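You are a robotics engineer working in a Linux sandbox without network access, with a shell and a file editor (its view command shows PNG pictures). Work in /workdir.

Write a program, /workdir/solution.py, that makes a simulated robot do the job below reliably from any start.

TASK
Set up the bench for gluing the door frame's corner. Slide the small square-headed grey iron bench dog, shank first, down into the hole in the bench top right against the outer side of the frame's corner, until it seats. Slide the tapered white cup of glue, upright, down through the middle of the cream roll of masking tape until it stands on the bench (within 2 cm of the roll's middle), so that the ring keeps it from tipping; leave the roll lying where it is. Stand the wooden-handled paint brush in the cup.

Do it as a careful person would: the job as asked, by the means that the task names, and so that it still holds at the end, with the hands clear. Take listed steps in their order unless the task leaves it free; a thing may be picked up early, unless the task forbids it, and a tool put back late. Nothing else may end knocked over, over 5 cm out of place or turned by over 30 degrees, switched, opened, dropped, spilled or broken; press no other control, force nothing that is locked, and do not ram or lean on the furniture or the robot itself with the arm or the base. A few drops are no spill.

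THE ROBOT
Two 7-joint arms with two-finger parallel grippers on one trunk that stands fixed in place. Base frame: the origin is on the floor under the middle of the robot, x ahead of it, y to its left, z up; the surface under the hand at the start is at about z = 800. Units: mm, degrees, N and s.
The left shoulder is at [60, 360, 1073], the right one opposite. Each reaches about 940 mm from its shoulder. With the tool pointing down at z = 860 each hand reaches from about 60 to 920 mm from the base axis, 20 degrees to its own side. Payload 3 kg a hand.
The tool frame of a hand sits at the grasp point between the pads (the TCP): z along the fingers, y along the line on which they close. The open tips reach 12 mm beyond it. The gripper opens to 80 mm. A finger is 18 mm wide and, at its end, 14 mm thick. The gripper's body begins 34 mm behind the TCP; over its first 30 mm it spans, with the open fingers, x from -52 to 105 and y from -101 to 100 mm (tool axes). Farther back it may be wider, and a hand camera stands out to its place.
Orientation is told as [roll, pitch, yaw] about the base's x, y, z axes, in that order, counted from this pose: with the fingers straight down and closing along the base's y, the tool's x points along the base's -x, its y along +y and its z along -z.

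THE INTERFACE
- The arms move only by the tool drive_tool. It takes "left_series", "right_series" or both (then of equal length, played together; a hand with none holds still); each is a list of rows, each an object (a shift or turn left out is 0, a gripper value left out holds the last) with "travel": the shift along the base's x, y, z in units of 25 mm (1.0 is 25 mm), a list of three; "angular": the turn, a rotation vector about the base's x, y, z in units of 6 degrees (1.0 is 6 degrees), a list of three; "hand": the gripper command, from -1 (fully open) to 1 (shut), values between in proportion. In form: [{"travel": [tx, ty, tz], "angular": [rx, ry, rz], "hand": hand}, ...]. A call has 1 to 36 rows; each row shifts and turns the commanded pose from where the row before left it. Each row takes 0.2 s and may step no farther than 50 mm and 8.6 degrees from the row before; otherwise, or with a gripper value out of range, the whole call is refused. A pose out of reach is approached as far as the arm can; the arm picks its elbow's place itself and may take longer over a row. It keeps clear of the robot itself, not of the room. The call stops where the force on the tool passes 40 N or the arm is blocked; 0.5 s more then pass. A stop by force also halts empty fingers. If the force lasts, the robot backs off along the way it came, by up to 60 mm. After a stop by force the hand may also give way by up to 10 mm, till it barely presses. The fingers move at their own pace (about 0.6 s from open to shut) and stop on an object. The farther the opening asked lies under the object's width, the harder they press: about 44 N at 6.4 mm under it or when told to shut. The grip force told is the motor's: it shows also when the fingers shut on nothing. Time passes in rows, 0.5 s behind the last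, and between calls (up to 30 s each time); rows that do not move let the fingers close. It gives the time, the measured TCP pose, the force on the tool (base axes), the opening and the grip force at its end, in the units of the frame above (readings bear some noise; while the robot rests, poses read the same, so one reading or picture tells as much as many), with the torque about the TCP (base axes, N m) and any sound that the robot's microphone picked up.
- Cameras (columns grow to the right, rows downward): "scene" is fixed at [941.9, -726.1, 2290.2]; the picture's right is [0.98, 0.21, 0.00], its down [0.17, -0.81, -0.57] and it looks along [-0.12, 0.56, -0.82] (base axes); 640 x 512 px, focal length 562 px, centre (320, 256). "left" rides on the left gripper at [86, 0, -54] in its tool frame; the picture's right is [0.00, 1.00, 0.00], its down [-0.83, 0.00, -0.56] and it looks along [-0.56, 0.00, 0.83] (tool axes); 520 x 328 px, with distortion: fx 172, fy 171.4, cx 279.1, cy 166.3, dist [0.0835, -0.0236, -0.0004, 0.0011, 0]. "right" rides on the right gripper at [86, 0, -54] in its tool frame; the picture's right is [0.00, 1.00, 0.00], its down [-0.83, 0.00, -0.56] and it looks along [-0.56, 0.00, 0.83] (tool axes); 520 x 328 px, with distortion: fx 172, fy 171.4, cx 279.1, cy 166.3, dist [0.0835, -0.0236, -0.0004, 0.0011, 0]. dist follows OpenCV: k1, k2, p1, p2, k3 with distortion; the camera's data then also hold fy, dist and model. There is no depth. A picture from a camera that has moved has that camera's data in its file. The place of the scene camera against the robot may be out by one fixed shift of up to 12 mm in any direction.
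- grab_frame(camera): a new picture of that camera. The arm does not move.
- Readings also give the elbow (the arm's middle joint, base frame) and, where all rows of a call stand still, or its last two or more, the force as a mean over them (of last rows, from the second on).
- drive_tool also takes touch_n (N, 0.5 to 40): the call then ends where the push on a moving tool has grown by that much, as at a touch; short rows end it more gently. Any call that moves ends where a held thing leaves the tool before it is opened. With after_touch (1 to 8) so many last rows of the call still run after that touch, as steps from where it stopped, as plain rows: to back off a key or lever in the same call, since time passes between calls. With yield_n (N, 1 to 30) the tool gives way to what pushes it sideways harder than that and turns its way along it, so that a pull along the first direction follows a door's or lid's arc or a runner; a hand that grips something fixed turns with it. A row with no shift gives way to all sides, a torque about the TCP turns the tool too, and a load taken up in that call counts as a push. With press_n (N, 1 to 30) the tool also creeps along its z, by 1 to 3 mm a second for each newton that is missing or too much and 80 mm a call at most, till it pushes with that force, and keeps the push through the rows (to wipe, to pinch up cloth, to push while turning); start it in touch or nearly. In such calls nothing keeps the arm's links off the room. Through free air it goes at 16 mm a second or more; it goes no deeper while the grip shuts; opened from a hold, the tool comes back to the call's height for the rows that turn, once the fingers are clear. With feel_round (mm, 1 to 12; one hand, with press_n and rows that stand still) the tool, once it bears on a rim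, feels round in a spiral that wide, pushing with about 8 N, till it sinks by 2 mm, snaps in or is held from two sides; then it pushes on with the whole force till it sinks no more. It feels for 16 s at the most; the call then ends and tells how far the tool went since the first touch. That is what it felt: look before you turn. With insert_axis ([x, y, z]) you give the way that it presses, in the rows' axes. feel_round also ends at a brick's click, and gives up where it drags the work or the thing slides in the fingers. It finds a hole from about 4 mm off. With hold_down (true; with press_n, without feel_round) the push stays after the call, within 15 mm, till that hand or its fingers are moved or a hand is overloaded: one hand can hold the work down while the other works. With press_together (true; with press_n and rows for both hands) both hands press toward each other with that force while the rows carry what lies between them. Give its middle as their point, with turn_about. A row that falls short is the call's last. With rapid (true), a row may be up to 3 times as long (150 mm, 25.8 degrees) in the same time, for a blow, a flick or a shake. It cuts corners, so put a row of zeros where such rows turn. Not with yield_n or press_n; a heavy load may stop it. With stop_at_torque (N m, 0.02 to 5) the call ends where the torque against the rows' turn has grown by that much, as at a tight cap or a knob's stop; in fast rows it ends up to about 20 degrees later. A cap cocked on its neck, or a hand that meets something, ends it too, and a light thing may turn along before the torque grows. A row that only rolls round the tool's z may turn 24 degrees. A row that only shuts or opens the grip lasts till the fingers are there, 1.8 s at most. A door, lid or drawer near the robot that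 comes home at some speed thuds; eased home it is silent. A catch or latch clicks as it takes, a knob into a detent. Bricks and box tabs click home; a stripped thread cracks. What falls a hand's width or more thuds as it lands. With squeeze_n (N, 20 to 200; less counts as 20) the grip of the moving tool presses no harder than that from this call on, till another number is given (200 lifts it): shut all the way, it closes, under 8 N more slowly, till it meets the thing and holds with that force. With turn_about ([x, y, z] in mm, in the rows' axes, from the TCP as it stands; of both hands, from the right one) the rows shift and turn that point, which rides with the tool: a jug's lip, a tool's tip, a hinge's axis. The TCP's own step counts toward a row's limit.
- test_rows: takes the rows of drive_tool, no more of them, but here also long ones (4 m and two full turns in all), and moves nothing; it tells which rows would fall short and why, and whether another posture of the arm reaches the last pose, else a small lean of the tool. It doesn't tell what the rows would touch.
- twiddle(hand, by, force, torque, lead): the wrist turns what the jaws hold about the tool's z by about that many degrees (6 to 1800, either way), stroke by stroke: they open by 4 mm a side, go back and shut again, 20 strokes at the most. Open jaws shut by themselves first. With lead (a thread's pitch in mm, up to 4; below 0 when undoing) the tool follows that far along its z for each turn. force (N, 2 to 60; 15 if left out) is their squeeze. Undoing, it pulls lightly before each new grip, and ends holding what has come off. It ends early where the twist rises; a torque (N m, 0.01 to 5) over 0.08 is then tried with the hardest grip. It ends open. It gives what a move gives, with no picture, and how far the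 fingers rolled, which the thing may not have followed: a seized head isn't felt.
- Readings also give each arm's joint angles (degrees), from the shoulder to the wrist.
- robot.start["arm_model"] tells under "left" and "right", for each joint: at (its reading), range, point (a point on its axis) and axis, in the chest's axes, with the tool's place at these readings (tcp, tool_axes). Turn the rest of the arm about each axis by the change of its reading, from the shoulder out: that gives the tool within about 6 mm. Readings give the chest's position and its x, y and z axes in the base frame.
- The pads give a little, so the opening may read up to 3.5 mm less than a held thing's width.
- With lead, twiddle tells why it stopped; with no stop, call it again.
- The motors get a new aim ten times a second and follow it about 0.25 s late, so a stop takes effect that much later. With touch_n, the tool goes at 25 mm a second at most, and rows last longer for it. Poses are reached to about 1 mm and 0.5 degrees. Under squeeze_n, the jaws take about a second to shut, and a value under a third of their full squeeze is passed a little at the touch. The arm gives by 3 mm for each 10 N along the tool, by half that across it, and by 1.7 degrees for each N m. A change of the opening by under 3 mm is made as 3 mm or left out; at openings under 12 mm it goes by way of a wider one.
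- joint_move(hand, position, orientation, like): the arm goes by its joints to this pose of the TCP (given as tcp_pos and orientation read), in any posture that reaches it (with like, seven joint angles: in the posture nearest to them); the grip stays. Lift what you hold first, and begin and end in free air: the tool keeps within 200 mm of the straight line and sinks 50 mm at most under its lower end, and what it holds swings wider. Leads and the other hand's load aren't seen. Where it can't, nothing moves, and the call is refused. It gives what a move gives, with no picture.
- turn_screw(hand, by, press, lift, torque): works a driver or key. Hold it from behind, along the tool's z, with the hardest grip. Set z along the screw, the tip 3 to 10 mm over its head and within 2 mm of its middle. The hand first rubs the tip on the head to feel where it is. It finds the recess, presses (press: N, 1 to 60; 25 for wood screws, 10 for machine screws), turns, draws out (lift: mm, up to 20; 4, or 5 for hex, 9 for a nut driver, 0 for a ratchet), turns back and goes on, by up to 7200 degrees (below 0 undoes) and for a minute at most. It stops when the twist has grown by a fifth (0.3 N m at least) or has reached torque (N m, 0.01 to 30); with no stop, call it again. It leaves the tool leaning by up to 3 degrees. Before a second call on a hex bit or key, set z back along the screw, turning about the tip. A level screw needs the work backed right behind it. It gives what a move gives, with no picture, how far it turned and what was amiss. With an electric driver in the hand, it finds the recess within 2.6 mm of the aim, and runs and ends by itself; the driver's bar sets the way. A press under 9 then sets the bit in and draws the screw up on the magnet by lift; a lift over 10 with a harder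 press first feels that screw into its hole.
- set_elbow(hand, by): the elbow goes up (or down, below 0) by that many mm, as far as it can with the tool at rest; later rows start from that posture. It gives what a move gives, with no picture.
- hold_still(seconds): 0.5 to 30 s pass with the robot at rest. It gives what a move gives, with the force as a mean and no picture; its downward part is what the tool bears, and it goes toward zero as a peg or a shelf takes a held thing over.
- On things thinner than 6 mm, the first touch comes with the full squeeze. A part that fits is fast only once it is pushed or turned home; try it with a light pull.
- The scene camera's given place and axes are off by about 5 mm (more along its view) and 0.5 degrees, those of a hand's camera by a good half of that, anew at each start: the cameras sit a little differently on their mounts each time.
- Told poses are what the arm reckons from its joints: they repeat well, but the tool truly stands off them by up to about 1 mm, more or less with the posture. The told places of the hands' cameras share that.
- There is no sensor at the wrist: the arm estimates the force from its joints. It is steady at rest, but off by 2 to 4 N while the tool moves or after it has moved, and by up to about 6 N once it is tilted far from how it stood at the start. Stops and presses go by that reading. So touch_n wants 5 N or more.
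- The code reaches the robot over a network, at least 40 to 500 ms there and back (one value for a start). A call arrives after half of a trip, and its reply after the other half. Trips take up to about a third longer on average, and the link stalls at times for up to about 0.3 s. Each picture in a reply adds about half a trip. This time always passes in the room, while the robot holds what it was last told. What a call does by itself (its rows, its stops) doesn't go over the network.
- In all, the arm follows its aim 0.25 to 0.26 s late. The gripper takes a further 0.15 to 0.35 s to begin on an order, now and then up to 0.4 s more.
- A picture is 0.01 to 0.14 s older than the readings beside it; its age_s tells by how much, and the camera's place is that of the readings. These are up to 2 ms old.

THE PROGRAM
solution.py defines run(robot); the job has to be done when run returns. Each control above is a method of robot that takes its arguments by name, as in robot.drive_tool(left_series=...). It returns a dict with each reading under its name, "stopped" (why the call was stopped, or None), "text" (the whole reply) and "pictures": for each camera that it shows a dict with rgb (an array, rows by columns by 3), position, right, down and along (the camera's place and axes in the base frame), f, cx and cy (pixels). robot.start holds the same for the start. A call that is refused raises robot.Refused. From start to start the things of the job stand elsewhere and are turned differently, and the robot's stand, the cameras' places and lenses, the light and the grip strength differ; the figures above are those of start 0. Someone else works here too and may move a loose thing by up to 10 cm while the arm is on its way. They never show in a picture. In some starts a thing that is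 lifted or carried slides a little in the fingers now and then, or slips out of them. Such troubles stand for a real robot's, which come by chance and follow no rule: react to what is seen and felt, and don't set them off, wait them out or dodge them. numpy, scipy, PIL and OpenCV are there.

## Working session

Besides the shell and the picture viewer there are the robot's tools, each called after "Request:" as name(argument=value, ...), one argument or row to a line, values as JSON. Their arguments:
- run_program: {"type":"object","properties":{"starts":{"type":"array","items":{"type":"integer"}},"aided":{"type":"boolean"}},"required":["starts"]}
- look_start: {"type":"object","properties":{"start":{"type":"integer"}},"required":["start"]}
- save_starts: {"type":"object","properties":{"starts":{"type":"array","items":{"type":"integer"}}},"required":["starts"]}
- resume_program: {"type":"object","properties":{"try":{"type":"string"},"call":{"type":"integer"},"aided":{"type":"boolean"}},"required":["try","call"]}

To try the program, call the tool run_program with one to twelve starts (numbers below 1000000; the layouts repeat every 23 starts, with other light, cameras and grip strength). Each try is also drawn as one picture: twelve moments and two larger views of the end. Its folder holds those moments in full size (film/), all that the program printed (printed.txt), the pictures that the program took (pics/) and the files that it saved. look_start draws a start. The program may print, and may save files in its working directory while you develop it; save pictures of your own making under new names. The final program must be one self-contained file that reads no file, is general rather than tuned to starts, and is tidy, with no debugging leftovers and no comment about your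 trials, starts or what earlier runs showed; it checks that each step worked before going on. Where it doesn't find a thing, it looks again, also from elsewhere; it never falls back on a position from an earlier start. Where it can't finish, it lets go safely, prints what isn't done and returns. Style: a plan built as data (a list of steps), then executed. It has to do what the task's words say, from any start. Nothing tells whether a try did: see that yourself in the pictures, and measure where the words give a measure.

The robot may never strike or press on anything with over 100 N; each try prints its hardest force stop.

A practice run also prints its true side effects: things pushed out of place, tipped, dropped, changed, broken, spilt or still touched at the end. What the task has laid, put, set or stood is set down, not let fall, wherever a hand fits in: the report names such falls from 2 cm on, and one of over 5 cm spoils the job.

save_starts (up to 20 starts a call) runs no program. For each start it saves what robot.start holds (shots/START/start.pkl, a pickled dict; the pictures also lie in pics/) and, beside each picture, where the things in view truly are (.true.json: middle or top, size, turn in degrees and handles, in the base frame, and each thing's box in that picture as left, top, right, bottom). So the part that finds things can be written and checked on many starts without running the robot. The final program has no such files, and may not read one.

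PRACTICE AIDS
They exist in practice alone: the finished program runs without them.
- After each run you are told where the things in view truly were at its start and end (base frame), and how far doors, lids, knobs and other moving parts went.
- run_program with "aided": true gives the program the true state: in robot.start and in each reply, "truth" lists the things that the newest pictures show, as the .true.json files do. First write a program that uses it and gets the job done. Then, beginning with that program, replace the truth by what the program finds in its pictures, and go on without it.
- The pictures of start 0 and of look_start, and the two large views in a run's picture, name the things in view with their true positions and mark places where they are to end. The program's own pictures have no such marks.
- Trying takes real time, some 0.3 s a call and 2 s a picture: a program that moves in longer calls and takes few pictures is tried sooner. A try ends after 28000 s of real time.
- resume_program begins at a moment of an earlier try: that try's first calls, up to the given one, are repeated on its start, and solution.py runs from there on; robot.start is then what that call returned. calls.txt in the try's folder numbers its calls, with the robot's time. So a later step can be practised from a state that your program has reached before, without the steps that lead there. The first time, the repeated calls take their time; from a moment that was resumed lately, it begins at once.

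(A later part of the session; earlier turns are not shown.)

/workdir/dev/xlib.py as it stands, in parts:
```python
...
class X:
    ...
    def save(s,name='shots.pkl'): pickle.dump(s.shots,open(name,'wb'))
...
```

```bash
cd /workdir && sed -n 520,1050p solution.py
```

```text
UPTURNED_DOG = replace(DOG, outlines=UPTURNED_TOPS, silhouette=upturned_silhouette,
                       has_its_colours=is_iron(patch(0, 0, 75, 10, 10), square(27, 75)))
LEANING_DOG = replace(DOG, silhouette=dog_silhouette)

CUP_FLOOR = 7.0
CUP_BASE, CUP_RIM, CUP_HEIGHT = 30.3, 38.9, 76.2


def cup_silhouette(eye):
    def radius(z):
        return CUP_BASE + (CUP_RIM - CUP_BASE) * z / CUP_HEIGHT

    half = np.degrees(np.arccos(min(radius(eye[2]) / norm(eye[:2]), 1)))
    ends = bearing(eye) - half, bearing(eye) + half
    outline = circle(CUP_RIM, CUP_HEIGHT, *(ends if eye[2] < CUP_HEIGHT else ()))
    if half > 40:
        outline += circle(CUP_BASE, 0, *ends)
        for end in ends:
            outline += polyline([radius(z) * heading(end)[:2] for z in (0, 70)], (0, 70), 6)
    return outline


CUP = Shape("cup", round_block(39, 75), (circle(CUP_RIM, CUP_HEIGHT),), has_its_colours=is_white_cup,
            silhouette=cup_silhouette, tolerance=1.6)
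ROLL = Shape("tape roll", round_block(57, 26), (circle(56.7, 26), circle(38.4, 26)), has_its_colours=is_cream_roll,
             tolerance=1.5)
POT = Shape("water pot", round_block(40, 95), (circle(34.5, 95),), has_its_colours=is_dark_pot, tolerance=2.0)

# The brush has its origin under the handle's waist, with x toward the bristles.
BRUSH_SIDE = np.array([(-76.3, 0), (-72, 9.8), (-65, 13.3), (-58, 14.5), (-48, 15.5), (-39, 15.5), (-28, 14.4),
                       (-13, 12), (-1, 10.4), (8, 10.1), (17, 12.1), (27, 16.9), (39, 21.5), (54, 24.2), (92, 23.7)])
BRUSH_EDGE = np.r_[BRUSH_SIDE[::-1], BRUSH_SIDE[1:] * (1, -1)]
BRUSH_TOP = polyline(BRUSH_EDGE, np.interp(BRUSH_EDGE[:, 0], (39, 54), (9.8, 11.7)), 4)
BRUSH_HANDLE = polyline(BRUSH_EDGE[1:-1], 8.5, 4)
FERRULE_ENDS = polyline([(54, -19), (54, 19)], 17.5, 3) + polyline([(91.3, -19), (91.3, 19)], 17.5, 3)
BRUSH_TIP = np.array([146.0, 0.0, 8.5])
BRUSH_LEAN = 21.0
BRUSH = Shape("brush", Block((-76, -25), (146, 25), 0, 17), (polyline(BRUSH_EDGE, 11, 4),), range(0, 360, 4),
              is_wooden_handle, lambda eye: BRUSH_TOP.rounded(5.5, eye) + FERRULE_ENDS, step=3.0, tolerance=1.7)


def propped_up(tilt):
    """The brush's pose, from lying flat, when one of its ends is raised and the other stays on the bench."""
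    low_end = (BRUSH_TIP[0] if tilt > 0 else BRUSH_SIDE[0, 0]) * X
    return Pose(low_end - turn(tilt * Y) @ low_end, turn(tilt * Y))


SEATED_DOG = replace(DOG, block=replace(DOG.block, top=75 - SHANK), outlines=(square(27.7, DOG_TOP - SHANK),))
CUP_IN_ROLL = replace(CUP, silhouette=None)
ROLL_ROUND_CUP = replace(ROLL, outlines=ROLL.outlines[:1])
STANDING_BRUSH = Shape("brush", round_block(75, 230), silhouette=lambda eye: BRUSH_HANDLE.rounded(7, eye),
                       tolerance=1.5)

SHAPES = {"tape roll": (ROLL,), "cup": (CUP,), "water pot": (POT,), "brush": (BRUSH,),
          "bench dog": (DOG, LYING_DOG, UPTURNED_DOG)}


def shows_brush_in(views, cup):
    """Whether the brush is seen to stand on the cup's floor: leaning on the rim in whichever direction, or upright."""
    def support(lean, yaw):
        def place(values):
            R = turn((yaw + values[0]) * Z) @ turn(values[1] * X + (lean + values[2]) * Y) @ turn(90 * Y)
            return Pose(cup.p + (values[3], values[4], CUP_FLOOR) - R @ BRUSH_TIP, R)

        return fit(views, STANDING_BRUSH, place, np.array([10, 3, 3, 4, 4]), (10, 5, 3, 2))[1]

    return any(support(lean, yaw) > 0.45 for lean, yaw in product((BRUSH_LEAN, 0), range(0, 360, 10)))


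@dataclass(eq=False)
class Grip:
    """A way to hold a thing: the tool in the thing's frame, the jaws' opening before they shut and after."""
    tool: Pose
    opening: float
    width: float
    cost: float = 0.0


def grip_from_above(x, z, yaw, lean, width, cost=0.0, play=26):
    return Grip(Pose(np.array([x, 0.0, z]), pointing(yaw, lean)), min(width + play, 80), width, cost)


def pinch_of_wall(side, lean):
    at = np.array([0, 35.5 * side, 60 + (lean / 20) ** 2])
    return Grip(Pose(at, turn(-8 * side * X) @ pointing(0, lean)), 30, 4, abs(lean) / 60)


# The grips by which a thing can be put where it belongs, or tipped over on the way there.
GRIPS = {
    DOG: [grip_from_above(0, 66, 0, lean, 28) for lean in (5, 0, 12)],
    LYING_DOG: [grip_from_above(0, 17, 180, 45, 28), grip_from_above(0, 17, 0, -15, 28, 0.3)],
    UPTURNED_DOG: [grip_from_above(-3, 52, 0, -45, 19), grip_from_above(-3, 52, 180, 75, 19, 0.3)],
    LEANING_DOG: [grip_from_above(0, z, 0, lean, 28) for z in (60, 67) for lean in (0, -15, -30, -45)],
    CUP: [pinch_of_wall(side, lean) for side in (1, -1) for lean in (0, 20, -20, -35)],
    BRUSH: [grip_from_above(0, 15, 180, 15, 23), grip_from_above(0, 14.5, 180, 5, 23, 0.1),
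            grip_from_above(0, 14.5, 0, -10, 23, 0.3)],
}
# Further grips, good only for shifting a thing to a freer spot.
SHIFTING_GRIPS = {
    LYING_DOG: [grip_from_above(x, z, yaw, 0, width, cost + 2 / play, play) for yaw in (0, 180) for play in (26, 10)
                for x, z, width, cost in ((5, 22, 28, 0), (5, 29, 28, 0.6), (32, 19, 19, 0.3))]
    + [grip_from_above(3, z, yaw, 0, 28, z / 25, 24) for yaw in (25, -25, 155, -155) for z in (22, 29)]
    + [grip_from_above(20, 18, yaw, lean, 75, 0.8) for yaw in (90, -90) for lean in (0, 20)],
    UPTURNED_DOG: [grip_from_above(0, 66, 0, 0, 19)],
    LEANING_DOG: [grip_from_above(0, z, 0, lean, 28, 0.3, 12) for z in (60, 67) for lean in (0, -20, -40, -60)],
    BRUSH: [grip_from_above(x, 14.5, yaw, 0, width, 0.3) for x, width in ((-38, 30), (75, 50)) for yaw in (0, 180)]
    + [grip_from_above(x, 15.5, yaw, lean, width, 0.6, 16) for x, width in ((-55, 29), (82, 50)) for yaw in (0, 180)
       for lean in (-25, 25)],
}
# The least turn about its own z axis after which a thing looks the same.
SYMMETRY = {DOG: 90, UPTURNED_DOG: 90, LEANING_DOG: 90, CUP: 30}


# ---------------------------------------------------------------- arms

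def hand_points(opening):
    """Points on the outside of the fingers, the gripper, its camera and the wrist, in tool axes."""
    def box(xs, ys, zs):
        return [(x, side * y, z) for x in xs for y in ys for z in zs for side in (-1, 1)]
    jaw = opening / 2
    flank = [box((-10.5, 10.5), (jaw + y,), (z,)) for y, z in ((19, -8), (22, -14), (24, -20), (25, -28))]
    return np.array(box((-9, 9), (jaw, jaw + 14), (12, -1)) + sum(flank, [])
                    + box((-22, 22), (12, 42, 72, 102), (-34,)) + box((-52, 78, 108), (15,), (-50, -85))
                    + box((-45, 45), (15, 45), (-110, -180, -260)))


def raised(pose, level):
    """The tool pose, raised as far as it takes to have all of the hand above a level."""
    return pose.shifted(max(level - pose(hand_points(80))[:, 2].min(), 0) * Z)


class Joints:
    """An arm's kinematics, for choosing postures that are well inside the joints' ranges."""

    EASY = np.array([0.0, 0.0, 0.0, 120.0, 0.0, 60.0, -45.0])
    PULL = np.array([0.5, 0.15, 0.5, 0.05, 0.15, 0.05, 0.03])

    def __init__(self, start, side):
        model = start["arm_model"][side]
        chest = Pose(np.array(start["chest position"]), np.array(start["chest axes"]).T)
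        self.zero = np.array(model["at"])
        self.low, self.high = np.array(model["range"]).T
        self.points = chest(model["point"])
        self.axes = np.array(model["axis"]) @ chest.R.T
        self.axes /= norm(self.axes)[:, None]
        self.tool = chest @ Pose(np.array(model["tcp"]), np.array(model["tool_axes"]).T)
        self.postures = {}

    def forward(self, angles):
        link = Pose(np.zeros(3), np.eye(3))
        points, axes = [], []
        for R, point, axis in zip(turn(self.axes * (angles - self.zero)[:, None]), self.points, self.axes):
            points.append(link(point))
            axes.append(link.R @ axis)
            link = link @ Pose(point - R @ point, R)
        return link @ self.tool, np.array(points), np.array(axes)

    def solve(self, goal, angles):
        """Joint angles near the given ones that put the tool at the goal, or None."""
        low, high = self.low + 6, self.high - 6
        for round_ in range(40):
            tool, points, axes = self.forward(angles)
            error = np.r_[(goal.p - tool.p) / 300, np.radians(turn_between(tool.R, goal.R))]
            if round_ >= 12 and norm(error) < 0.003:
                return angles if points[3, 2] > BENCH + 240 else None
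            jacobian = np.r_[np.cross(axes, tool.p - points).T / 300, axes.T]
            freedom = np.clip(np.minimum(angles - low, high - angles) / 15, 0.02, 1)
            inverse = (jacobian * freedom).T @ np.linalg.inv((jacobian * freedom) @ jacobian.T + 1e-3 * np.eye(6))
            step = inverse @ error
            if round_ < 12:
                step += (np.eye(7) - inverse @ jacobian) @ (self.PULL * np.radians(self.EASY - angles))
            angles = np.clip(angles + np.degrees(step) * min(1, 0.5 / np.abs(step).max()), low, high)
        return None

    def strain(self, angles):
        """0 for an easy posture; more near a joint's end, with the arm stretched or twisted, the wrist straight."""
        if angles is None:
            return np.inf
        room = np.r_[np.minimum(angles - self.low, self.high - angles), angles[3] - 30, angles[5] + 10]
        return np.sum(np.maximum(1 - room / 25, 0) ** 2) + ((angles[0] - angles[2]) / 200) ** 2 + (angles[6] / 400) ** 2

    def strain_along(self, poses, angles):
        worst = 0.0
        for pose in poses:
            before, angles = angles, self.solve(pose, angles)
            if angles is None or np.abs(angles - before).max() > 70:
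                return np.inf
            worst = max(worst, self.strain(angles))
        return worst

    def posture(self, goal):
        """The easiest joint angles for a tool pose, or None."""
        key = tuple(np.r_[goal.p, 100 * goal.R.ravel()].round())
        if key not in self.postures:
            found = [self.solve(goal, np.r_[self.EASY[:6], roll]) for roll in (-45.0, -160.0, 70.0)]
            self.postures[key] = min(found, key=self.strain)
        return self.postures[key]


class Arm:
    """One arm with its gripper and camera. Both arms share the dict of the newest readings."""

    def __init__(self, robot, side, readings):
        self.robot, self.side, self.readings = robot, side, readings
        self.joints = Joints(robot.start, side)
        self.mount_error = np.zeros(6)
        picture = robot.start["pictures"][side]
        self.mount = self.pose.inverse() @ View(picture, self.mount_error, self.pose, self.opening).camera

    def read(self, name):
        return np.array(self.readings[f"{self.side}_{name}"], float)

    @property
    def pose(self):
        return Pose(self.read("tcp_pos"),
                    Rotation.from_euler("xyz", self.read("orientation"), degrees=True).as_matrix() @ TOOL_DOWN)

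    @property
    def opening(self):
        return float(self.read("grip_width"))

    def drive(self, rows, **options):
        """Play rows; tell why they were stopped, if they were."""
        for first in range(0, len(rows), 36):
            self.readings.update(self.robot.drive_tool(**{f"{self.side}_series": rows[first:first + 36]}, **options))
            if self.readings["stopped"]:
                break
        return self.readings["stopped"]

    def rows(self, poses, speed, spin):
        rows, last = [], self.pose
        for pose in poses:
            shift, rotation = pose.p - last.p, turn_between(last.R, pose.R)
            count = int(np.ceil(max(norm(shift) / speed, norm(rotation) / spin, 0.01) / 0.2))
            rows += [{"travel": (shift / count / 25).tolist(), "angular": (rotation / count / 6).tolist()}] * count
            last = pose
        return rows

    def move(self, *poses, speed=150, spin=40, slack=6):
        """Go through the poses on straight lines, in free air, to within slack of the last."""
        if stopped := self.drive(self.rows(poses, speed, spin)):
            raise Setback(f"the {self.side} hand was {stopped}")
        if norm(self.pose.p - poses[-1].p) > slack or norm(turn_between(self.pose.R, poses[-1].R)) > slack / 1.5:
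            raise Setback(f"the {self.side} hand fell short of its goal")

    def feel(self, pose, speed=20, force=6):
        """Go toward the pose until something is touched; tell whether it was."""
        return bool(self.drive(self.rows([pose], speed, 10), touch_n=force))

    def sink(self, pose, beyond):
        """Go down to a touch that is expected at the pose, and at most so far beyond it.

        The force reading drifts while the arm moves, so an early touch counts only if it is felt again.
        """
        if not (self.feel(pose.shifted(7 * Z)) and self.feel(pose.shifted(7 * Z), speed=12)):
            self.feel(pose.shifted(-beyond * Z), speed=6)

    def grip(self, opening):
        self.drive([{"hand": 1 - opening / 40}])

    def rise(self, level):
        if raised(self.pose, level).p[2] > self.pose.p[2] + 3:
            self.move(raised(self.pose, level), slack=25)

    def aloft(self, pose, level):
        """The pose, taken far above the level and with the wrist drawn in to within easy reach."""
        outward = (pose(-215 * Z) - self.joints.points[1]) * (1, 1, 0)
        return raised(pose, level + 90).shifted(-outward * max(1 - 650 / norm(outward), 0))

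    def change_posture(self, goal, angles, level, splits=2):
        """Go by the joints to a pose aloft; if the robot finds no way there, by way of the posture in between."""
        orientation = Rotation.from_matrix(goal.R @ TOOL_DOWN).as_euler("xyz", degrees=True)
        try:
            self.readings.update(self.robot.joint_move(hand=self.side, position=goal.p.tolist(),
                                                       orientation=orientation.tolist(), like=angles.tolist()))
        except self.robot.Refused:
            if not splits:
                raise
            between = (self.read("joint angles") + angles) / 2
            self.change_posture(self.aloft(self.joints.forward(between)[0], level), between, level, splits - 1)
            self.change_posture(goal, angles, level, splits - 1)

    def travel(self, goal, angles, level):
        """Take the empty hand to the goal, into the posture given, by a way that is all above the level."""
        self.rise(level)
        if np.abs(angles - self.read("joint angles")).max() > 35:
            self.move(self.aloft(self.pose, level), slack=40)
            self.change_posture(self.aloft(goal, level), angles, level)
        self.move(raised(goal, level), goal)

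    def viewpoint(self, target, yaw, lean, distance):
        """The tool pose from which the camera has the target in its open view."""
        camera = Pose(np.zeros(3), pointing(yaw, lean)) @ self.mount
        return Pose(target - camera(distance * np.array([0, -0.14, 0.99])), pointing(yaw, lean))

    def look(self):
        self.readings.update(self.robot.hold_still(seconds=0.5))
        picture = self.robot.grab_frame(camera=self.side)["pictures"][self.side]
        return View(picture, self.mount_error, self.pose, self.opening)

    def sees_all_at_rest(self):
        tones = np.array([lightness(cv2.blur(self.look().colour, (5, 5)) + 15) for _ in range(3)])
        tones -= np.median(tones, (1, 2), keepdims=True)
        return np.sum(np.ptp(tones, axis=0) > 0.2) < 200


# ---------------------------------------------------------------- room on the bench, and ways across it

@dataclass(eq=False)
class Target:
    """Where a thing is to go: its foot (in its own frame) onto a point, tipped from level about its y axis.

    The hand comes in from the side by approach, and needs the reach to draw back along its fingers by withdrawal.
    """
    point: np.ndarray
    foot: np.ndarray = (0, 0, 0)
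    tip: float = 0.0
    square_with: float = None
    approach: np.ndarray = (0, 0, 0)
    withdrawal: float = 0.0
    cost: float = 0.0

    def swings(self, yaw):
        """The turns about the vertical that may be made on the way."""
        if self.square_with is None:
            return range(-240, 241, 30) if self.tip else range(-120, 121, 30)
        return wrap(4 * (self.square_with - yaw)) / 4 + np.arange(-180, 181, 90)


@dataclass(eq=False)
class Transfer:
    """One way to take a thing from where it is to a target."""
    thing: Sighting
    grip: Grip
    target: Target
    swing: float
    arm: Arm = None
    angles: np.ndarray = None

    @property
    def pick(self):
        return self.thing.pose @ self.grip.tool

    def turned(self, share):
        """The thing's orientation after a share of the way."""
        levelled = self.thing.pose.toward(on_bench(0, 0, self.thing.yaw), share)
        return turn(share * self.swing * Z) @ levelled.R @ turn(share * self.target.tip * Y)

    @property
    def goal(self):
        return Pose(self.target.point - self.turned(1) @ self.target.foot, self.turned(1))

    @property
    def place(self):
        return self.goal @ self.grip.tool

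    @property
    def leave(self):
        return self.place.shifted(-self.target.withdrawal * self.place.R @ Z)


@dataclass
class Holding:
    """The transfer under way, and the route by which the thing was carried."""
    transfer: Transfer
    trail: list


class Bench:
    """What has been seen on the bench, by name, and how often each grip has missed since the last one held."""

    CLEARANCE = 28.0

    def __init__(self):
        self.things = {}
        self.misses = Counter()

    def note(self, sighting):
        self.things[sighting.shape.name] = sighting
        return sighting

    def around(self, points, but=None):
        """For each thing: how far the points are from it sideways, and the height of its top."""
        return [(thing.shape.block.sideways(thing.pose.inverse()(points)), BENCH + thing.shape.block.top)
                for name, thing in self.things.items() if name != but]

    def gap(self, points, but=None):
        return min((np.maximum(side, points[..., 2] - top).min() for side, top in self.around(points, but)),
                   default=np.inf)

    def crowding(self, points, but):
        """The cost of having these points so near other things."""
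        gap = self.gap(points, but)
        if gap < -3 or points[:, 2].min() < BENCH - 1:
            return np.inf
        return max(1 - gap / 25, 0) ** 2 + max(1 - gap / 4, 0)

    def is_near(self, name, other, within=70):
        things = self.things
        return {name, other} <= set(things) and norm(things[name].pose.p - things[other].pose.p) < within

    def safe_level(self):
        """A height that is well above everything."""
        return BENCH + 25 + max([POT.block.top] + [thing.shape.block.top for thing in self.things.values()])

    def route(self, transfer):
        """The tool's poses from over the pick to over the place: round other things, else over them.

        A thing that is tipped on the way may swivel in the fingers and hang down, so its route does not sink.
        """
        grip, name = transfer.grip, transfer.thing.shape.name
        load = grip.tool.inverse()(transfer.thing.shape.block.points())
        points = np.r_[load, hand_points(grip.width)]
        start, end = transfer.pick.p * (1, 1, 0), (transfer.place.p + transfer.target.approach) * (1, 1, 0)
        shares = np.linspace(0, 1, 15)
        orientations = np.array([transfer.turned(min(share / 0.72, 1)) @ grip.tool.R for share in shares])
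        aside = heading(bearing(end - start) + 90) * np.sin(np.pi * shares)[:, None]
        routes = []
        for bow in (0, 40, -40, 80, -80, 140, -140):
            track = start + shares[:, None] * (end - start) + bow * aside
            cloud = track[:, None] + points @ orientations.transpose(0, 2, 1)
            floor, nearness = np.full(cloud.shape[:2], BENCH), 0
            for side, top in self.around(cloud, name):
                floor = np.maximum(floor, top * (side < min(12, side[0, :len(load)].min() - 2)))
                nearness += np.maximum(60 - side[:, :len(load)].min(1), 0).mean()
            heights = (floor - cloud[..., 2]).max(1) + self.CLEARANCE
            heights = np.maximum(heights, np.r_[heights[1:], 0])
            rising, sinking = np.maximum.accumulate(heights), np.maximum.accumulate(heights[::-1])[::-1]
            heights = rising if transfer.target.tip else np.minimum(rising, sinking)
            cost = norm(np.diff(track, axis=0)).sum() + 4 * heights.mean() + 3 * nearness
            routes.append((cost, [Pose(p + z * Z, R) for p, z, R in zip(track, heights, orientations)]))
        return min(routes, key=lambda route: route[0])[1]

    def transfers(self, thing, grips, targets):
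        """The transfers for which the hand has room at both ends, with their costs, the cheapest first."""
        options = []
        for yaw in range(0, 360, SYMMETRY.get(thing.shape, 360)):
            alike = replace(thing, pose=thing.pose @ Pose(np.zeros(3), turn(yaw * Z)))
            for grip in grips:
                hand = hand_points(grip.opening)
                at_pick = (grip.cost + 0.4 * max(self.misses[grip] - 1, 0)
                           + self.crowding((alike.pose @ grip.tool)(hand), thing.shape.name))
                for target in targets if at_pick < np.inf else ():
                    for swing in target.swings(alike.yaw):
                        transfer = Transfer(alike, grip, target, swing)
                        at_place = target.cost + self.crowding(transfer.place(hand), thing.shape.name)
                        options.append((at_pick + at_place + abs(swing) / 500, transfer))
        return sorted((option for option in options if option[0] < np.inf), key=lambda option: option[0])

    def best_transfer(self, thing, grips, targets, arms, limit):
        """The transfer with most room and least strain for one of the arms; None if all cost more than the limit."""
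        best, lowest = None, limit
        for cost, transfer in self.transfers(thing, grips, targets):
            for rank, arm in enumerate(arms):
                joints, total = arm.joints, cost + 0.3 * rank
                if total > lowest - 0.1 or total + joints.strain(joints.posture(transfer.place)) > lowest:
                    continue
                angles = joints.posture(transfer.pick)
                total += joints.strain(angles)
                if total < lowest:
                    total += joints.strain_along(self.route(transfer) + [transfer.place, transfer.leave], angles)
                if total < lowest:
                    best, lowest = replace(transfer, arm=arm, angles=angles), total
        return best

    def free_spots(self, thing, foot=(0, 0, 0), tip=0, least=0):
        """Targets in the open middle of the bench, at least so far from the thing."""
        hole = self.things["frame"].pose.p
        spots = [np.array([x, hole[1] + y, BENCH]) for x in (440, 490) for y in range(-270, 420, 45)]
        targets = [Target(spot, foot, tip, cost=norm(spot - thing.pose.p) / 600
                          + max(1 - self.gap(spot[None], thing.shape.name) / 150, 0) * 3)
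                   for spot in spots if norm(spot - thing.pose.p) >= least]
        return sorted(targets, key=lambda target: target.cost)[:4]

    def way_out(self, thing):
        """The short slide, on the robot's side, that gains a thing most room; None if it has room enough."""
        def room(way):
            return sum(min(self.gap(points + share * way, thing.shape.name), 60) for share in (0.1, 0.3, 0.6, 1))

        points = thing.pose(thing.shape.block.points())
        best = max(50 * heading(np.arange(90, 271, 15)), key=room)
        return best if room(best) > room(0 * X) + 15 else None


# ---------------------------------------------------------------- the job

PARKED = {"left": Pose(np.array([380.0, 680.0, 1150.0]), pointing(45)),
          "right": Pose(np.array([380.0, -600.0, 1150.0]), pointing(-40))}
# Where to look over the bench from: the arm, the tool's x and y, and its lean. The first five make up the survey.
LOOKOUTS = [("left", 720, 330, 0), ("left", 500, 420, 15), ("left", 500, 100, 15), ("right", 520, -60, 15),
            ("right", 520, -330, 15), ("right", 400, -150, 25), ("right", 400, -450, 25), ("left", 400, 250, 25),
            ("left", 420, 540, 25), ("left", 740, 100, 0), ("left", 700, 540, 0)]


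def best_attested(found):
    """The sightings, those first that are well supported and borne out by others."""
    def evidence(one):
        return sum(other.support ** 3 for other in found if other.shape is one.shape and other.apart(one) < 15)
    return sorted(found, key=lambda one: (-evidence(one), -one.support))


class Job:
    def __init__(self, robot):
        readings = dict(robot.start)
        self.left, self.right = (Arm(robot, side, readings) for side in ("left", "right"))
        self.bench = Bench()
        self.holding = None

    # ------------------------------------------------------------ looking

    def go(self, arm, poses):
        """Take the empty hand to the first of the poses that it reaches with ease; the other one makes room."""
        options = []
        for pose in poses:
            angles = arm.joints.posture(pose)
            options.append((arm.joints.strain(angles), pose, angles))
            if options[-1][0] < 0.2:
                break
        _, pose, angles = min(options, key=lambda option: option[0])
        if angles is None:
            raise OutOfReach(f"the {arm.side} hand cannot reach there")
        self.park(self.left if arm is self.right else self.right)
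        arm.travel(pose, angles, self.bench.safe_level())

    def park(self, arm):
        if not self.is_parked(arm):
            arm.travel(PARKED[arm.side], arm.joints.posture(PARKED[arm.side]), self.bench.safe_level())

    def is_parked(self, arm):
        return norm(arm.pose.p - PARKED[arm.side].p) < 10
```

```bash
cd /workdir && sed -n 1050,1548p solution.py
```

```text
    def look_at(self, arm, point, distance, yaw=0, leans=(0, 15, 30, -15, 45, -30, -45)):
        poses = (arm.viewpoint(point, yaw + extra, lean, distance) for extra in (0, -15, 15) for lean in leans)
        self.go(arm, (raised(pose, self.bench.safe_level()) for pose in poses))
        return arm.look()

    def look_out(self, side, x, y, lean):
        arm = getattr(self, side)
        self.go(arm, [raised(Pose(np.array([x, y, BENCH + 280]), pointing(0, lean)), self.bench.safe_level())])
        return arm.look()

    def plausible(self, view, name):
        """What may be the named thing in the view: not what would stand where another thing does."""
        return [one for one in sightings(view, SHAPES[name]) if self.bench.gap(one.middle[None] * (1, 1, 0), name) > 5]

    def keep_track(self, view, but):
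        """Follow the other things that the view shows have been moved; tell whether there are any."""
        moved = False
        for name in ("cup", "tape roll"):
            known = self.bench.things.get(name)
            if known and name != but and refine([view], known.shape, known.pose).support < 0.35:
                for one in self.plausible(view, name)[:1]:
                    if one.support > 0.75 and 15 < one.apart(known) < 130:
                        moved = self.bench.note(one)
        return bool(moved)

    def arms_for(self, thing):
        """Both arms, the one better placed for the thing first."""
        if thing.middle[1] < (250 if thing.shape.name == "bench dog" else -250):
            return self.right, self.left
        return self.left, self.right

    def confirm(self, guess):
        """Look closely from one side and the other until two pictures agree on the thing, or give None."""
        name, earlier = guess.shape.name, []
        for shift in (-55, 55, -80, 80):
            try:
                view = self.look_at(self.arms_for(guess)[0], guess.middle + shift * Y, 260 if name == "brush" else 210)
            except OutOfReach:
                continue
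            found = [one for one in sightings(view, SHAPES[name]) if one.apart(guess) < 220]
            agreed = [refine([view, other_view], one.shape, one.pose)
                      for one in found for other_view, other in earlier
                      if other.shape is one.shape and one.apart(other) < 5
                      and norm(view.camera.p - other_view.camera.p) > 70]
            best = max(agreed, key=lambda one: one.support, default=None)
            if best and best.support > 0.6:
                self.bench.note(best)
                self.keep_track(view, name)
                return best
            earlier += [(view, one) for one in found]
            promising = max((one for _, one in earlier), key=lambda one: one.support, default=None)
            if promising and promising.support > 0.72:
                guess = promising
            elif shift > 0:
                break
        return None

    def find(self, name):
        """Find a thing where it was last seen, else anywhere on the bench."""
        last = self.bench.things.get(name)
        if last and (found := self.confirm(last)):
            return found
        near = last.middle[:2] if last else np.array([600, 0])
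        lookouts = sorted(LOOKOUTS, key=lambda lookout: norm(near - lookout[1:3]))
        guesses, tried = [], []
        for lookout in lookouts:
            guesses += self.plausible(self.look_out(*lookout), name)
            for guess in best_attested(guesses):
                worth_it = guess.support > 0.8 or (lookout is lookouts[-1] and len(tried) < 5)
                if worth_it and all(guess.apart(other) > 40 for other in tried):
                    tried.append(guess)
                    if found := self.confirm(guess):
                        return found
        raise DeadEnd(f"the {name} is nowhere to be seen")

    def find_dog(self):
        """Find the dog. If it is not where it was, or seems to overhang the frame, it may be leaning."""
        corner, last = self.bench.things["frame"].pose, self.bench.things.get("bench dog")
        if last:
            dog = self.confirm(last)
            if dog and CORNER.block.sideways((corner.inverse() @ dog.pose)(dog.shape.block.points())).min() > -3:
                return dog
            y = min(corner.inverse()((dog or last).middle)[1], FRAME_END)
            views = [self.look_at(self.right, corner([0, y + shift, 35]), 210) for shift in (-55, 55)]
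            rests = [rest.shifted(along * Y) for rest in AGAINST_FRAME for along in np.arange(y - 100, y + 100, 4)]
            leaning = best_tilted(views, LEANING_DOG, [corner @ rest for rest in rests + COCKED])
            if leaning.support > 0.45:
                return self.bench.note(leaning)
        return self.find("bench dog")

    def find_brush(self):
        """Find the brush. If it does not lie flat where it was, one of its ends may have come to rest on something."""
        last = self.bench.things["brush"]
        flat = self.confirm(last)
        if flat and flat.support > 0.8:
            return flat
        middle = (flat or last).middle
        with suppress(OutOfReach):
            views = [self.look_at(self.arms_for(last)[0], middle + shift * Y, 280) for shift in (-55, 55)]
            poses = [pose @ propped_up(tilt).shifted((along, across, 0)) for view in views
                     for pose in candidates(view, BRUSH, 2) for tilt in range(-24, 25, 6)
                     for along in range(-16, 17, 4) for across in range(-12, 13, 4)]
            brush = best_tilted(views, BRUSH, poses) if poses else None
            if brush and brush.support > 0.6:
                if brush.middle[2] < BENCH + BRUSH.block.top / 2 + 4:
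                    brush = flat or refine(views, BRUSH, on_bench(*brush.pose.p[:2], brush.yaw))
                return self.bench.note(brush)
        return flat or self.find("brush")

    def calibrate(self, arm, corner, views):
        """Measure the frame's corner and how the arm's camera sits on its mount, from several sides at once."""
        def place(values):
            for view in views:
                view.mount_error = values[3:]
            return slid(corner.pose, values)

        views = views + [self.look_at(arm, corner.pose.p + 20 * Y, 210, yaw, (-10, 0, -25)) for yaw in (-45, 0, 45)]
        values, support = fit(views, CORNER, place, np.array([10, 10, 1, 3, 3, 4, 0.3, 0.3, 0.3]), (10, 6, 3, 2))
        if support < 0.6:
            raise Setback(f"the {arm.side} camera's pictures of the frame's corner do not agree")
        arm.mount_error = values[3:]
        return Sighting(CORNER, place(values), support)

    # ------------------------------------------------------------ handling

    def pick_up(self, transfer):
        """Grip the thing after a look from just above it; if it could be caught at a wrong place, after another."""
        arm, grip, shape = transfer.arm, transfer.grip, transfer.thing.shape
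        self.bench.misses[grip] += 1
        self.park(self.left if arm is self.right else self.right)
        hover = transfer.pick.at_height(max(transfer.pick.p[2], BENCH + shape.block.top, BENCH + 45) + 40)
        arm.travel(hover, transfer.angles, self.bench.safe_level())
        arm.grip(grip.opening)
        view = arm.look()
        seen = refine([view], shape, transfer.thing.pose, (8, 5, 3))
        if seen.support < 0.4 or seen.apart(transfer.thing) > 6:
            raise Setback(f"the {shape.name} has moved")
        if self.keep_track(view, shape.name):
            raise Setback(f"something near the {shape.name} has moved")
        transfer.thing = seen
        arm.move(transfer.pick.at_height(hover.p[2]))
        arm.sink(transfer.pick, 0)
        if arm.pose.p[2] > transfer.pick.p[2] + 4:
            raise Setback(f"the hand met something on its way down to the {shape.name}")
        if shape in (CUP, BRUSH):
            seen = refine([arm.look()], shape, transfer.thing.pose, (12, 8, 5, 3))
            if seen.support < 0.25 or seen.apart(transfer.thing) > 6:
                raise Setback(f"the {shape.name} is not between the fingers")
        transfer.grip = replace(grip, tool=transfer.thing.pose.inverse() @ arm.pose)
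        arm.grip(0)
        self.holding = Holding(transfer, [])
        self.check_hold()
        self.bench.misses.clear()

    def has_hold(self):
        transfer = self.holding.transfer
        return abs(transfer.arm.opening - transfer.grip.width) < min(4, 0.6 * transfer.grip.width)

    def check_hold(self):
        if not self.has_hold():
            raise Setback(f"the {self.holding.transfer.thing.shape.name} is not in the fingers")

    def carry(self, transfer):
        self.holding.trail = self.bench.route(transfer)
        transfer.arm.move(*self.holding.trail, speed=110, spin=35)
        self.check_hold()

    def regard_load(self, transfer, view):
        """Allow for how the thing has slid and swivelled in the fingers."""
        def place(values):
            return view.tool @ Pose(values[:3], turn(swivel * Y + values[3:])) @ transfer.grip.tool.inverse()

        fits = []
        for swivel in (0, -4, 4, -8, 8, -13, 13):
            values, support = fit([view], transfer.thing.shape, place, np.array([2, 1, 1, 1, 3, 1]), (12, 6, 3))
            fits.append((support - abs(swivel + values[4]) / 200, place(values)))
        support, pose = max(fits, key=lambda one: one[0])
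        if support > 0.4:
            transfer.grip = replace(transfer.grip, tool=pose.inverse() @ view.tool)

    def lower(self, transfer, below, above):
        """Take the held thing straight down until it rests, at most so far below or above its target's height."""
        arm, place = transfer.arm, transfer.place
        arm.move(place.at_height(arm.pose.p[2]), speed=60)
        arm.sink(place, below)
        self.check_hold()
        if arm.pose.p[2] > place.p[2] + above:
            raise Setback(f"the {transfer.thing.shape.name} met something on its way down")

    def let_go(self, opening, rests_as):
        """Open the fingers, and note where the thing now rests."""
        self.holding.transfer.arm.grip(opening)
        self.holding = None
        self.bench.note(rests_as)

    def shift(self, transfer, shape):
        """Put a thing down on a free spot. It will rest in the shape given, unless it swivels as it is tipped."""
        self.pick_up(transfer)
        self.carry(transfer)
        self.lower(transfer, 8, 55 if transfer.target.tip else 8)
        rest = on_bench(*transfer.target.point[:2], transfer.thing.yaw + transfer.swing)
        self.let_go(transfer.grip.opening, Sighting(shape, rest))
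        transfer.arm.rise(self.bench.safe_level())

    def shift_aside(self, thing):
        """Shift a thing to a freer spot; tell whether a hand could get at it."""
        grips = GRIPS[thing.shape] + SHIFTING_GRIPS.get(thing.shape, [])
        spots = self.bench.free_spots(thing, least=50)
        transfer = self.bench.best_transfer(thing, grips, spots, self.arms_for(thing), 5.0)
        if transfer:
            self.shift(transfer, thing.shape)
        return transfer is not None

    def drag_out(self, dog):
        """Slide a hemmed-in lying dog toward open room under the tips of the shut fingers; tell whether they fit."""
        def fits(touch):
            return self.bench.crowding(np.r_[touch(hand), touch(hand) + way], dog.shape.name) < 2

        arm, hand = self.arms_for(dog)[0], hand_points(0)
        way, head = self.bench.way_out(dog), dog.pose((2, 0, 40))
        touches = [Pose(head, pointing(yaw)) for yaw in sorted(range(-90, 91, 15), key=abs)]
        if way is None or not any(map(fits, touches)):
            return False
        self.go(arm, [raised(touch, self.bench.safe_level()) for touch in filter(fits, touches)])
        arm.grip(0)
        arm.move(arm.pose.at_height(head[2] + 45))
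        arm.sink(arm.pose.at_height(head[2]), 6)
        if abs(arm.pose.p[2] - head[2]) > 4:
            raise Setback("the fingers did not come down on the bench dog")
        arm.drive([{}] * 2 + arm.rows([arm.pose.shifted(way)], 20, 10), press_n=11)
        self.bench.note(replace(dog, pose=dog.pose.shifted(way)))
        arm.rise(self.bench.safe_level())
        return True

    def make_way(self, thing, targets):
        """A transfer of the thing to one of the targets; failing one, make room for it and give None."""
        transfer = self.bench.best_transfer(thing, GRIPS[thing.shape], targets, self.arms_for(thing), 2.0)
        if transfer or self.shift_aside(thing) or (thing.shape is LYING_DOG and self.drag_out(thing)):
            return transfer
        raise DeadEnd(f"no hand can get at the {thing.shape.name}")

    def recover(self):
        """After a setback: put back what is still held, and take the hands up."""
        if self.holding:
            transfer, trail = self.holding.transfer, self.holding.trail
            arm, thing = transfer.arm, transfer.thing
            arm.drive([{}] * 4)
            if self.has_hold() and trail:
                reached = int(np.argmin([norm((pose.p - arm.pose.p)[:2]) for pose in trail]))
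                arm.drive(arm.rows([arm.pose.at_height(trail[reached].p[2])] + trail[reached::-1], 110, 35))
                if self.has_hold():
                    arm.feel(transfer.pick.shifted(-5 * Z), speed=12)
            below = thing.pose.shifted((arm.pose.p - transfer.pick.p) * (1, 1, 0))
            self.let_go(transfer.grip.opening, replace(thing, pose=below))
        for arm in (self.left, self.right):
            arm.rise(self.bench.safe_level())

    # ------------------------------------------------------------ the steps and their checks

    def measure_corner(self):
        for lookout in LOOKOUTS[3:7]:
            view = self.look_out(*lookout)
            for corner in sightings(view, [CORNER], 0.65)[:1]:
                corner = self.calibrate(self.right, corner, [view])
                self.calibrate(self.left, corner, [])
                self.bench.note(corner)
                return

    def corner_is_known(self):
        return "frame" in self.bench.things

    def survey(self):
        views = [self.look_out(*lookout) for lookout in LOOKOUTS[:5]]
        if blue := blue_thing(views[-1]):
            self.bench.note(blue)
        for name in SHAPES:
            for one in best_attested([one for view in views for one in self.plausible(view, name)])[:1]:
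                self.bench.note(one)
        for name in ("tape roll", "cup", "brush"):
            if name not in self.bench.things:
                self.find(name)

    def things_are_known(self):
        return {"tape roll", "cup", "brush"} <= set(self.bench.things)

    def seat_dog(self):
        """Seat the dog, or first right it. If the cup may hide it or bar the way, that is shifted for the next try."""
        try:
            dog = self.find_dog()
            if dog.shape is DOG:
                self.insert_dog(dog)
            else:
                self.right_dog(dog)
        except DeadEnd:
            if self.bench.is_near("bench dog", "cup", 180):
                self.shift_aside(self.find("cup"))
            raise

    def insert_dog(self, dog):
        corner = self.bench.things["frame"]
        hole = Target(corner.pose.p - SHANK * Z, square_with=corner.yaw, approach=corner.pose.R @ (-18 * X))
        transfer = self.make_way(dog, [hole])
        if transfer is None:
            return
        self.pick_up(transfer)
        self.carry(transfer)
        arm, seat = transfer.arm, transfer.place
        over_hole = seat.shifted((SHANK + 7) * Z)
        arm.move(over_hole.shifted(hole.approach), over_hole, speed=50)
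        arm.move(over_hole)
        if not arm.feel(seat.shifted((SHANK - 6) * Z), speed=8):
            arm.feel(seat.shifted(2 * Z))
        if arm.pose.p[2] > seat.p[2] + 6:
            arm.drive([{}] * 5, press_n=10, feel_round=6, insert_axis=[0, 0, -1])
        if arm.pose.p[2] < seat.p[2] + SHANK - 8:
            arm.feel(arm.pose.at_height(seat.p[2] - 6), speed=8, force=10)
        self.check_hold()
        if arm.pose.p[2] > seat.p[2] + 6:
            raise Setback("the bench dog did not go down into the hole")
        self.let_go(transfer.grip.opening, Sighting(SEATED_DOG, corner.pose))
        arm.rise(self.bench.safe_level())

    def right_dog(self, dog):
        """Tip a fallen dog onto its foot on a free spot; from standing on its head, onto its side first."""
        foot, tip, rests_as = {LEANING_DOG: ((0, 0, 0), 0, DOG), LYING_DOG: ((57.5, 0, 14), 90, DOG),
                               UPTURNED_DOG: ((14, 0, 17.5), 90, LYING_DOG)}[dog.shape]
        if transfer := self.make_way(dog, self.bench.free_spots(dog, foot, tip)):
            self.shift(transfer, rests_as)

    def dog_is_seated(self):
        if not self.bench.is_near("bench dog", "frame"):
            return False
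        corner = self.bench.things["frame"]
        views = [self.look_at(self.right, corner.pose.p + 35 * Z, 170, yaw, (0, -15)) for yaw in (-30, 30)]
        dog = refine(views, SEATED_DOG, corner.pose)
        if dog.support < 0.6 or norm(dog.pose.p - corner.pose.p) > 3:
            return False
        self.bench.note(dog)
        return True

    def stand_cup(self):
        roll, cup = self.find("tape roll"), self.find("cup")
        if cup.apart(roll) < 12:
            return
        transfer = self.make_way(cup, [Target(roll.pose.p)])
        if transfer is None:
            return
        self.pick_up(transfer)
        self.carry(transfer)
        arm = transfer.arm
        for _ in range(5):
            view = arm.look()
            found = [refine([view], ROLL, roll.pose)]
            if found[0].support < 0.4:
                found = [one for one in sightings(view, [ROLL], 0.4) if one.apart(roll) < 140]
            if not found:
                raise Setback("the tape roll is no longer below the cup")
            moved, roll = found[0].apart(roll), self.bench.note(found[0])
            transfer.target = Target(roll.pose.p)
            if moved < 4:
                break
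            arm.move(transfer.place.at_height(arm.pose.p[2]), speed=80)
        self.regard_load(transfer, view)
        self.lower(transfer, 8, 8)
        self.let_go(24, Sighting(CUP, roll.pose))
        arm.rise(self.bench.safe_level())

    def cup_stands(self):
        """Whether the cup stands on the bench in the middle of the roll."""
        if not self.bench.is_near("cup", "tape roll"):
            return False
        last = self.bench.things["tape roll"]
        views = [self.look_at(self.left, last.middle + shift * Y, 240) for shift in (-55, 55)]
        cup = refine(views, CUP_IN_ROLL, last.pose, (12, 8, 5, 3))
        roll = refine(views, ROLL_ROUND_CUP, cup.pose, (8, 5, 3))
        if cup.support < 0.55 or roll.support < 0.35 or cup.apart(roll) > 12:
            return False
        self.bench.note(cup)
        self.bench.note(roll)
        return True

    def stand_brush(self):
        brush = self.find_brush()
        cup = self.bench.things["cup"]
        floor = Target(cup.pose.p + CUP_FLOOR * Z, BRUSH_TIP, tip=90, withdrawal=100)
        transfer = self.make_way(brush, [floor])
        if transfer is None:
            return
        self.pick_up(transfer)
        self.carry(transfer)
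        arm = transfer.arm
        self.regard_load(transfer, arm.look())
        back = -heading(bearing(arm.pose.R @ Z))
        transfer.target = replace(floor, point=floor.point - 5 * back)
        self.lower(transfer, 14, 14)
        tip = (arm.pose @ transfer.grip.tool.inverse())(BRUSH_TIP)
        arm.move(Pose(tip + 1.5 * Z, turn(8 * np.cross(Z, back))) @ arm.pose.shifted(-tip), speed=30, spin=12)
        self.let_go(52, Sighting(STANDING_BRUSH, cup.pose))
        self.lay_against_rim(arm, back)

    def lay_against_rim(self, arm, back):
        """The brush's handle leans on the open hand. Back off slowly, anew as long as that leaves it rocking."""
        start = arm.pose
        arm.move(start.shifted(30 * back), speed=10)
        for _ in range(4):
            if arm.sees_all_at_rest():
                break
            arm.move(start.shifted(-8 * back), speed=25)
            arm.move(start.shifted(30 * back), speed=10)
        arm.move(start.shifted(55 * back + 15 * Z), start.shifted(85 * back + 60 * Z), speed=80, slack=25)
        arm.rise(self.bench.safe_level())

    def brush_stands(self):
        """Whether a pair of views shows the brush in the cup, at rest. Till it is seen lying, the hands keep high."""
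        if not self.bench.is_near("brush", "cup"):
            return False
        cup = self.bench.things["cup"].pose
        self.bench.note(Sighting(STANDING_BRUSH, cup))
        for lean, span in ((-20, 90), (-35, 120), (-20, 160), (0, 150)):
            views = [self.look_at(self.left, cup.p + 90 * Z + shift * Y, 320, leans=(lean, lean + 10, lean - 10, 15))
                     for shift in (-span, span)]
            nudged = refine(views, CUP_IN_ROLL, cup, (12, 8, 5, 3))
            if shows_brush_in(views, nudged.pose if nudged.support > 0.4 else cup):
                return self.left.sees_all_at_rest()
        return False

    def clear_hands(self):
        for arm in (self.left, self.right):
            self.park(arm)

    def hands_are_clear(self):
        return self.is_parked(self.left) and self.is_parked(self.right)


@dataclass
class Step:
    """A part of the job: how to have a go at it, how to see that it is done, and how often to try.

    rests_on is an earlier step that a failed try may have undone.
    """
    text: str
    act: Callable
    is_done: Callable
    tries: int = 3
    rests_on: "Step" = None


PLAN = [
    Step("find the dog hole at the frame's corner", Job.measure_corner, Job.corner_is_known),
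    Step("look over the bench", Job.survey, Job.things_are_known),
    Step("seat the bench dog in the hole", Job.seat_dog, Job.dog_is_seated, tries=30),
    CUP_STEP := Step("stand the cup in the tape roll", Job.stand_cup, Job.cup_stands, tries=8),
    Step("stand the brush in the cup", Job.stand_brush, Job.brush_stands, tries=25, rests_on=CUP_STEP),
    Step("take the hands clear", Job.clear_hands, Job.hands_are_clear),
]


def checks_out(job, step, troubles):
    """Whether a step is seen to be done. A look that could not be had is tried again."""
    for _ in range(3):
        try:
            return step.is_done(job)
        except troubles as trouble:
            print(f"{step.text}, checking: {trouble}")
    return False


def carry_out(job, step, troubles):
    """Try a step until it is seen to be done. Gives None then, else the first step that is left undone."""
    dead_ends = 0
    for _ in range(step.tries):
        try:
            step.act(job)
        except troubles as trouble:
            print(f"{step.text}: {trouble}")
            dead_ends += isinstance(trouble, DeadEnd)
            with suppress(*troubles):
                job.recover()
        if checks_out(job, step, troubles):
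            return None
        if step.rests_on and not checks_out(job, step.rests_on, troubles):
            if undone := carry_out(job, step.rests_on, troubles):
                return undone
        if dead_ends == 4:
            break
    return step


def run(robot):
    job, troubles = Job(robot), (Setback, robot.Refused)
    for step in PLAN:
        if undone := carry_out(job, step, troubles):
            with suppress(*troubles):
                job.clear_hands()
            left_over = PLAN[PLAN.index(undone):-1] or [undone]
            print("Not done: " + "; ".join(step.text for step in left_over) + ".")
            return
    print("Done: the dog is seated, the cup stands in the roll and the brush in the cup.")
```

```bash
cd /workdir && ls runs/064_start190 runs/064_start190/pics | grep -v json | tr '\n' ' '; cat runs/064_start190/printed.txt
```

```text
runs/064_start190: calls.txt film film.png pics printed.txt solution.py  runs/064_start190/pics: 000_left.png 000_right.png 000_scene.png 005_right.png 011_right.png 018_right.png 024_right.png 034_left.png 041_left.png 047_left.png 053_left.png 057_left.png 061_left.png 070_right.png 074_right.png 078_right.png 082_right.png 089_right.png 108_right.png 113_right.png 123_left.png 126_left.png 132_left.png 135_left.png 142_left.png 148_left.png 153_left.png 164_left.png 168_left.png 173_left.png 176_left.png 183_left.png 189_left.png 195_left.png 198_left.png 204_left.png 207_left.png 210_left.png 214_left.png 220_left.png 226_left.png 230_left.png 239_left.png 241_left.png 243_left.png 251_left.png 254_left.png 256_left.png 258_left.png 260_left.png stand the brush in the cup: the brush is not between the fingers
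Done: the dog is seated, the cup stands in the roll and the brush in the cup.
```

```bash
cd /workdir && python3 -c "
from PIL import Image
ims=[Image.open(f'runs/064_start190/pics/{n}.png') for n in ('108_right','113_right','251_left','254_left')]
W,H=ims[0].size
m=Image.new('RGB',(2*W,2*H))
for i,im in enumerate(ims): m.paste(im,((i%2)*W,(i//2)*H))
m=m.resize((int(W*3),int(H*3)))
m.save('dev/a.png')"
```

```text
(no output)
```

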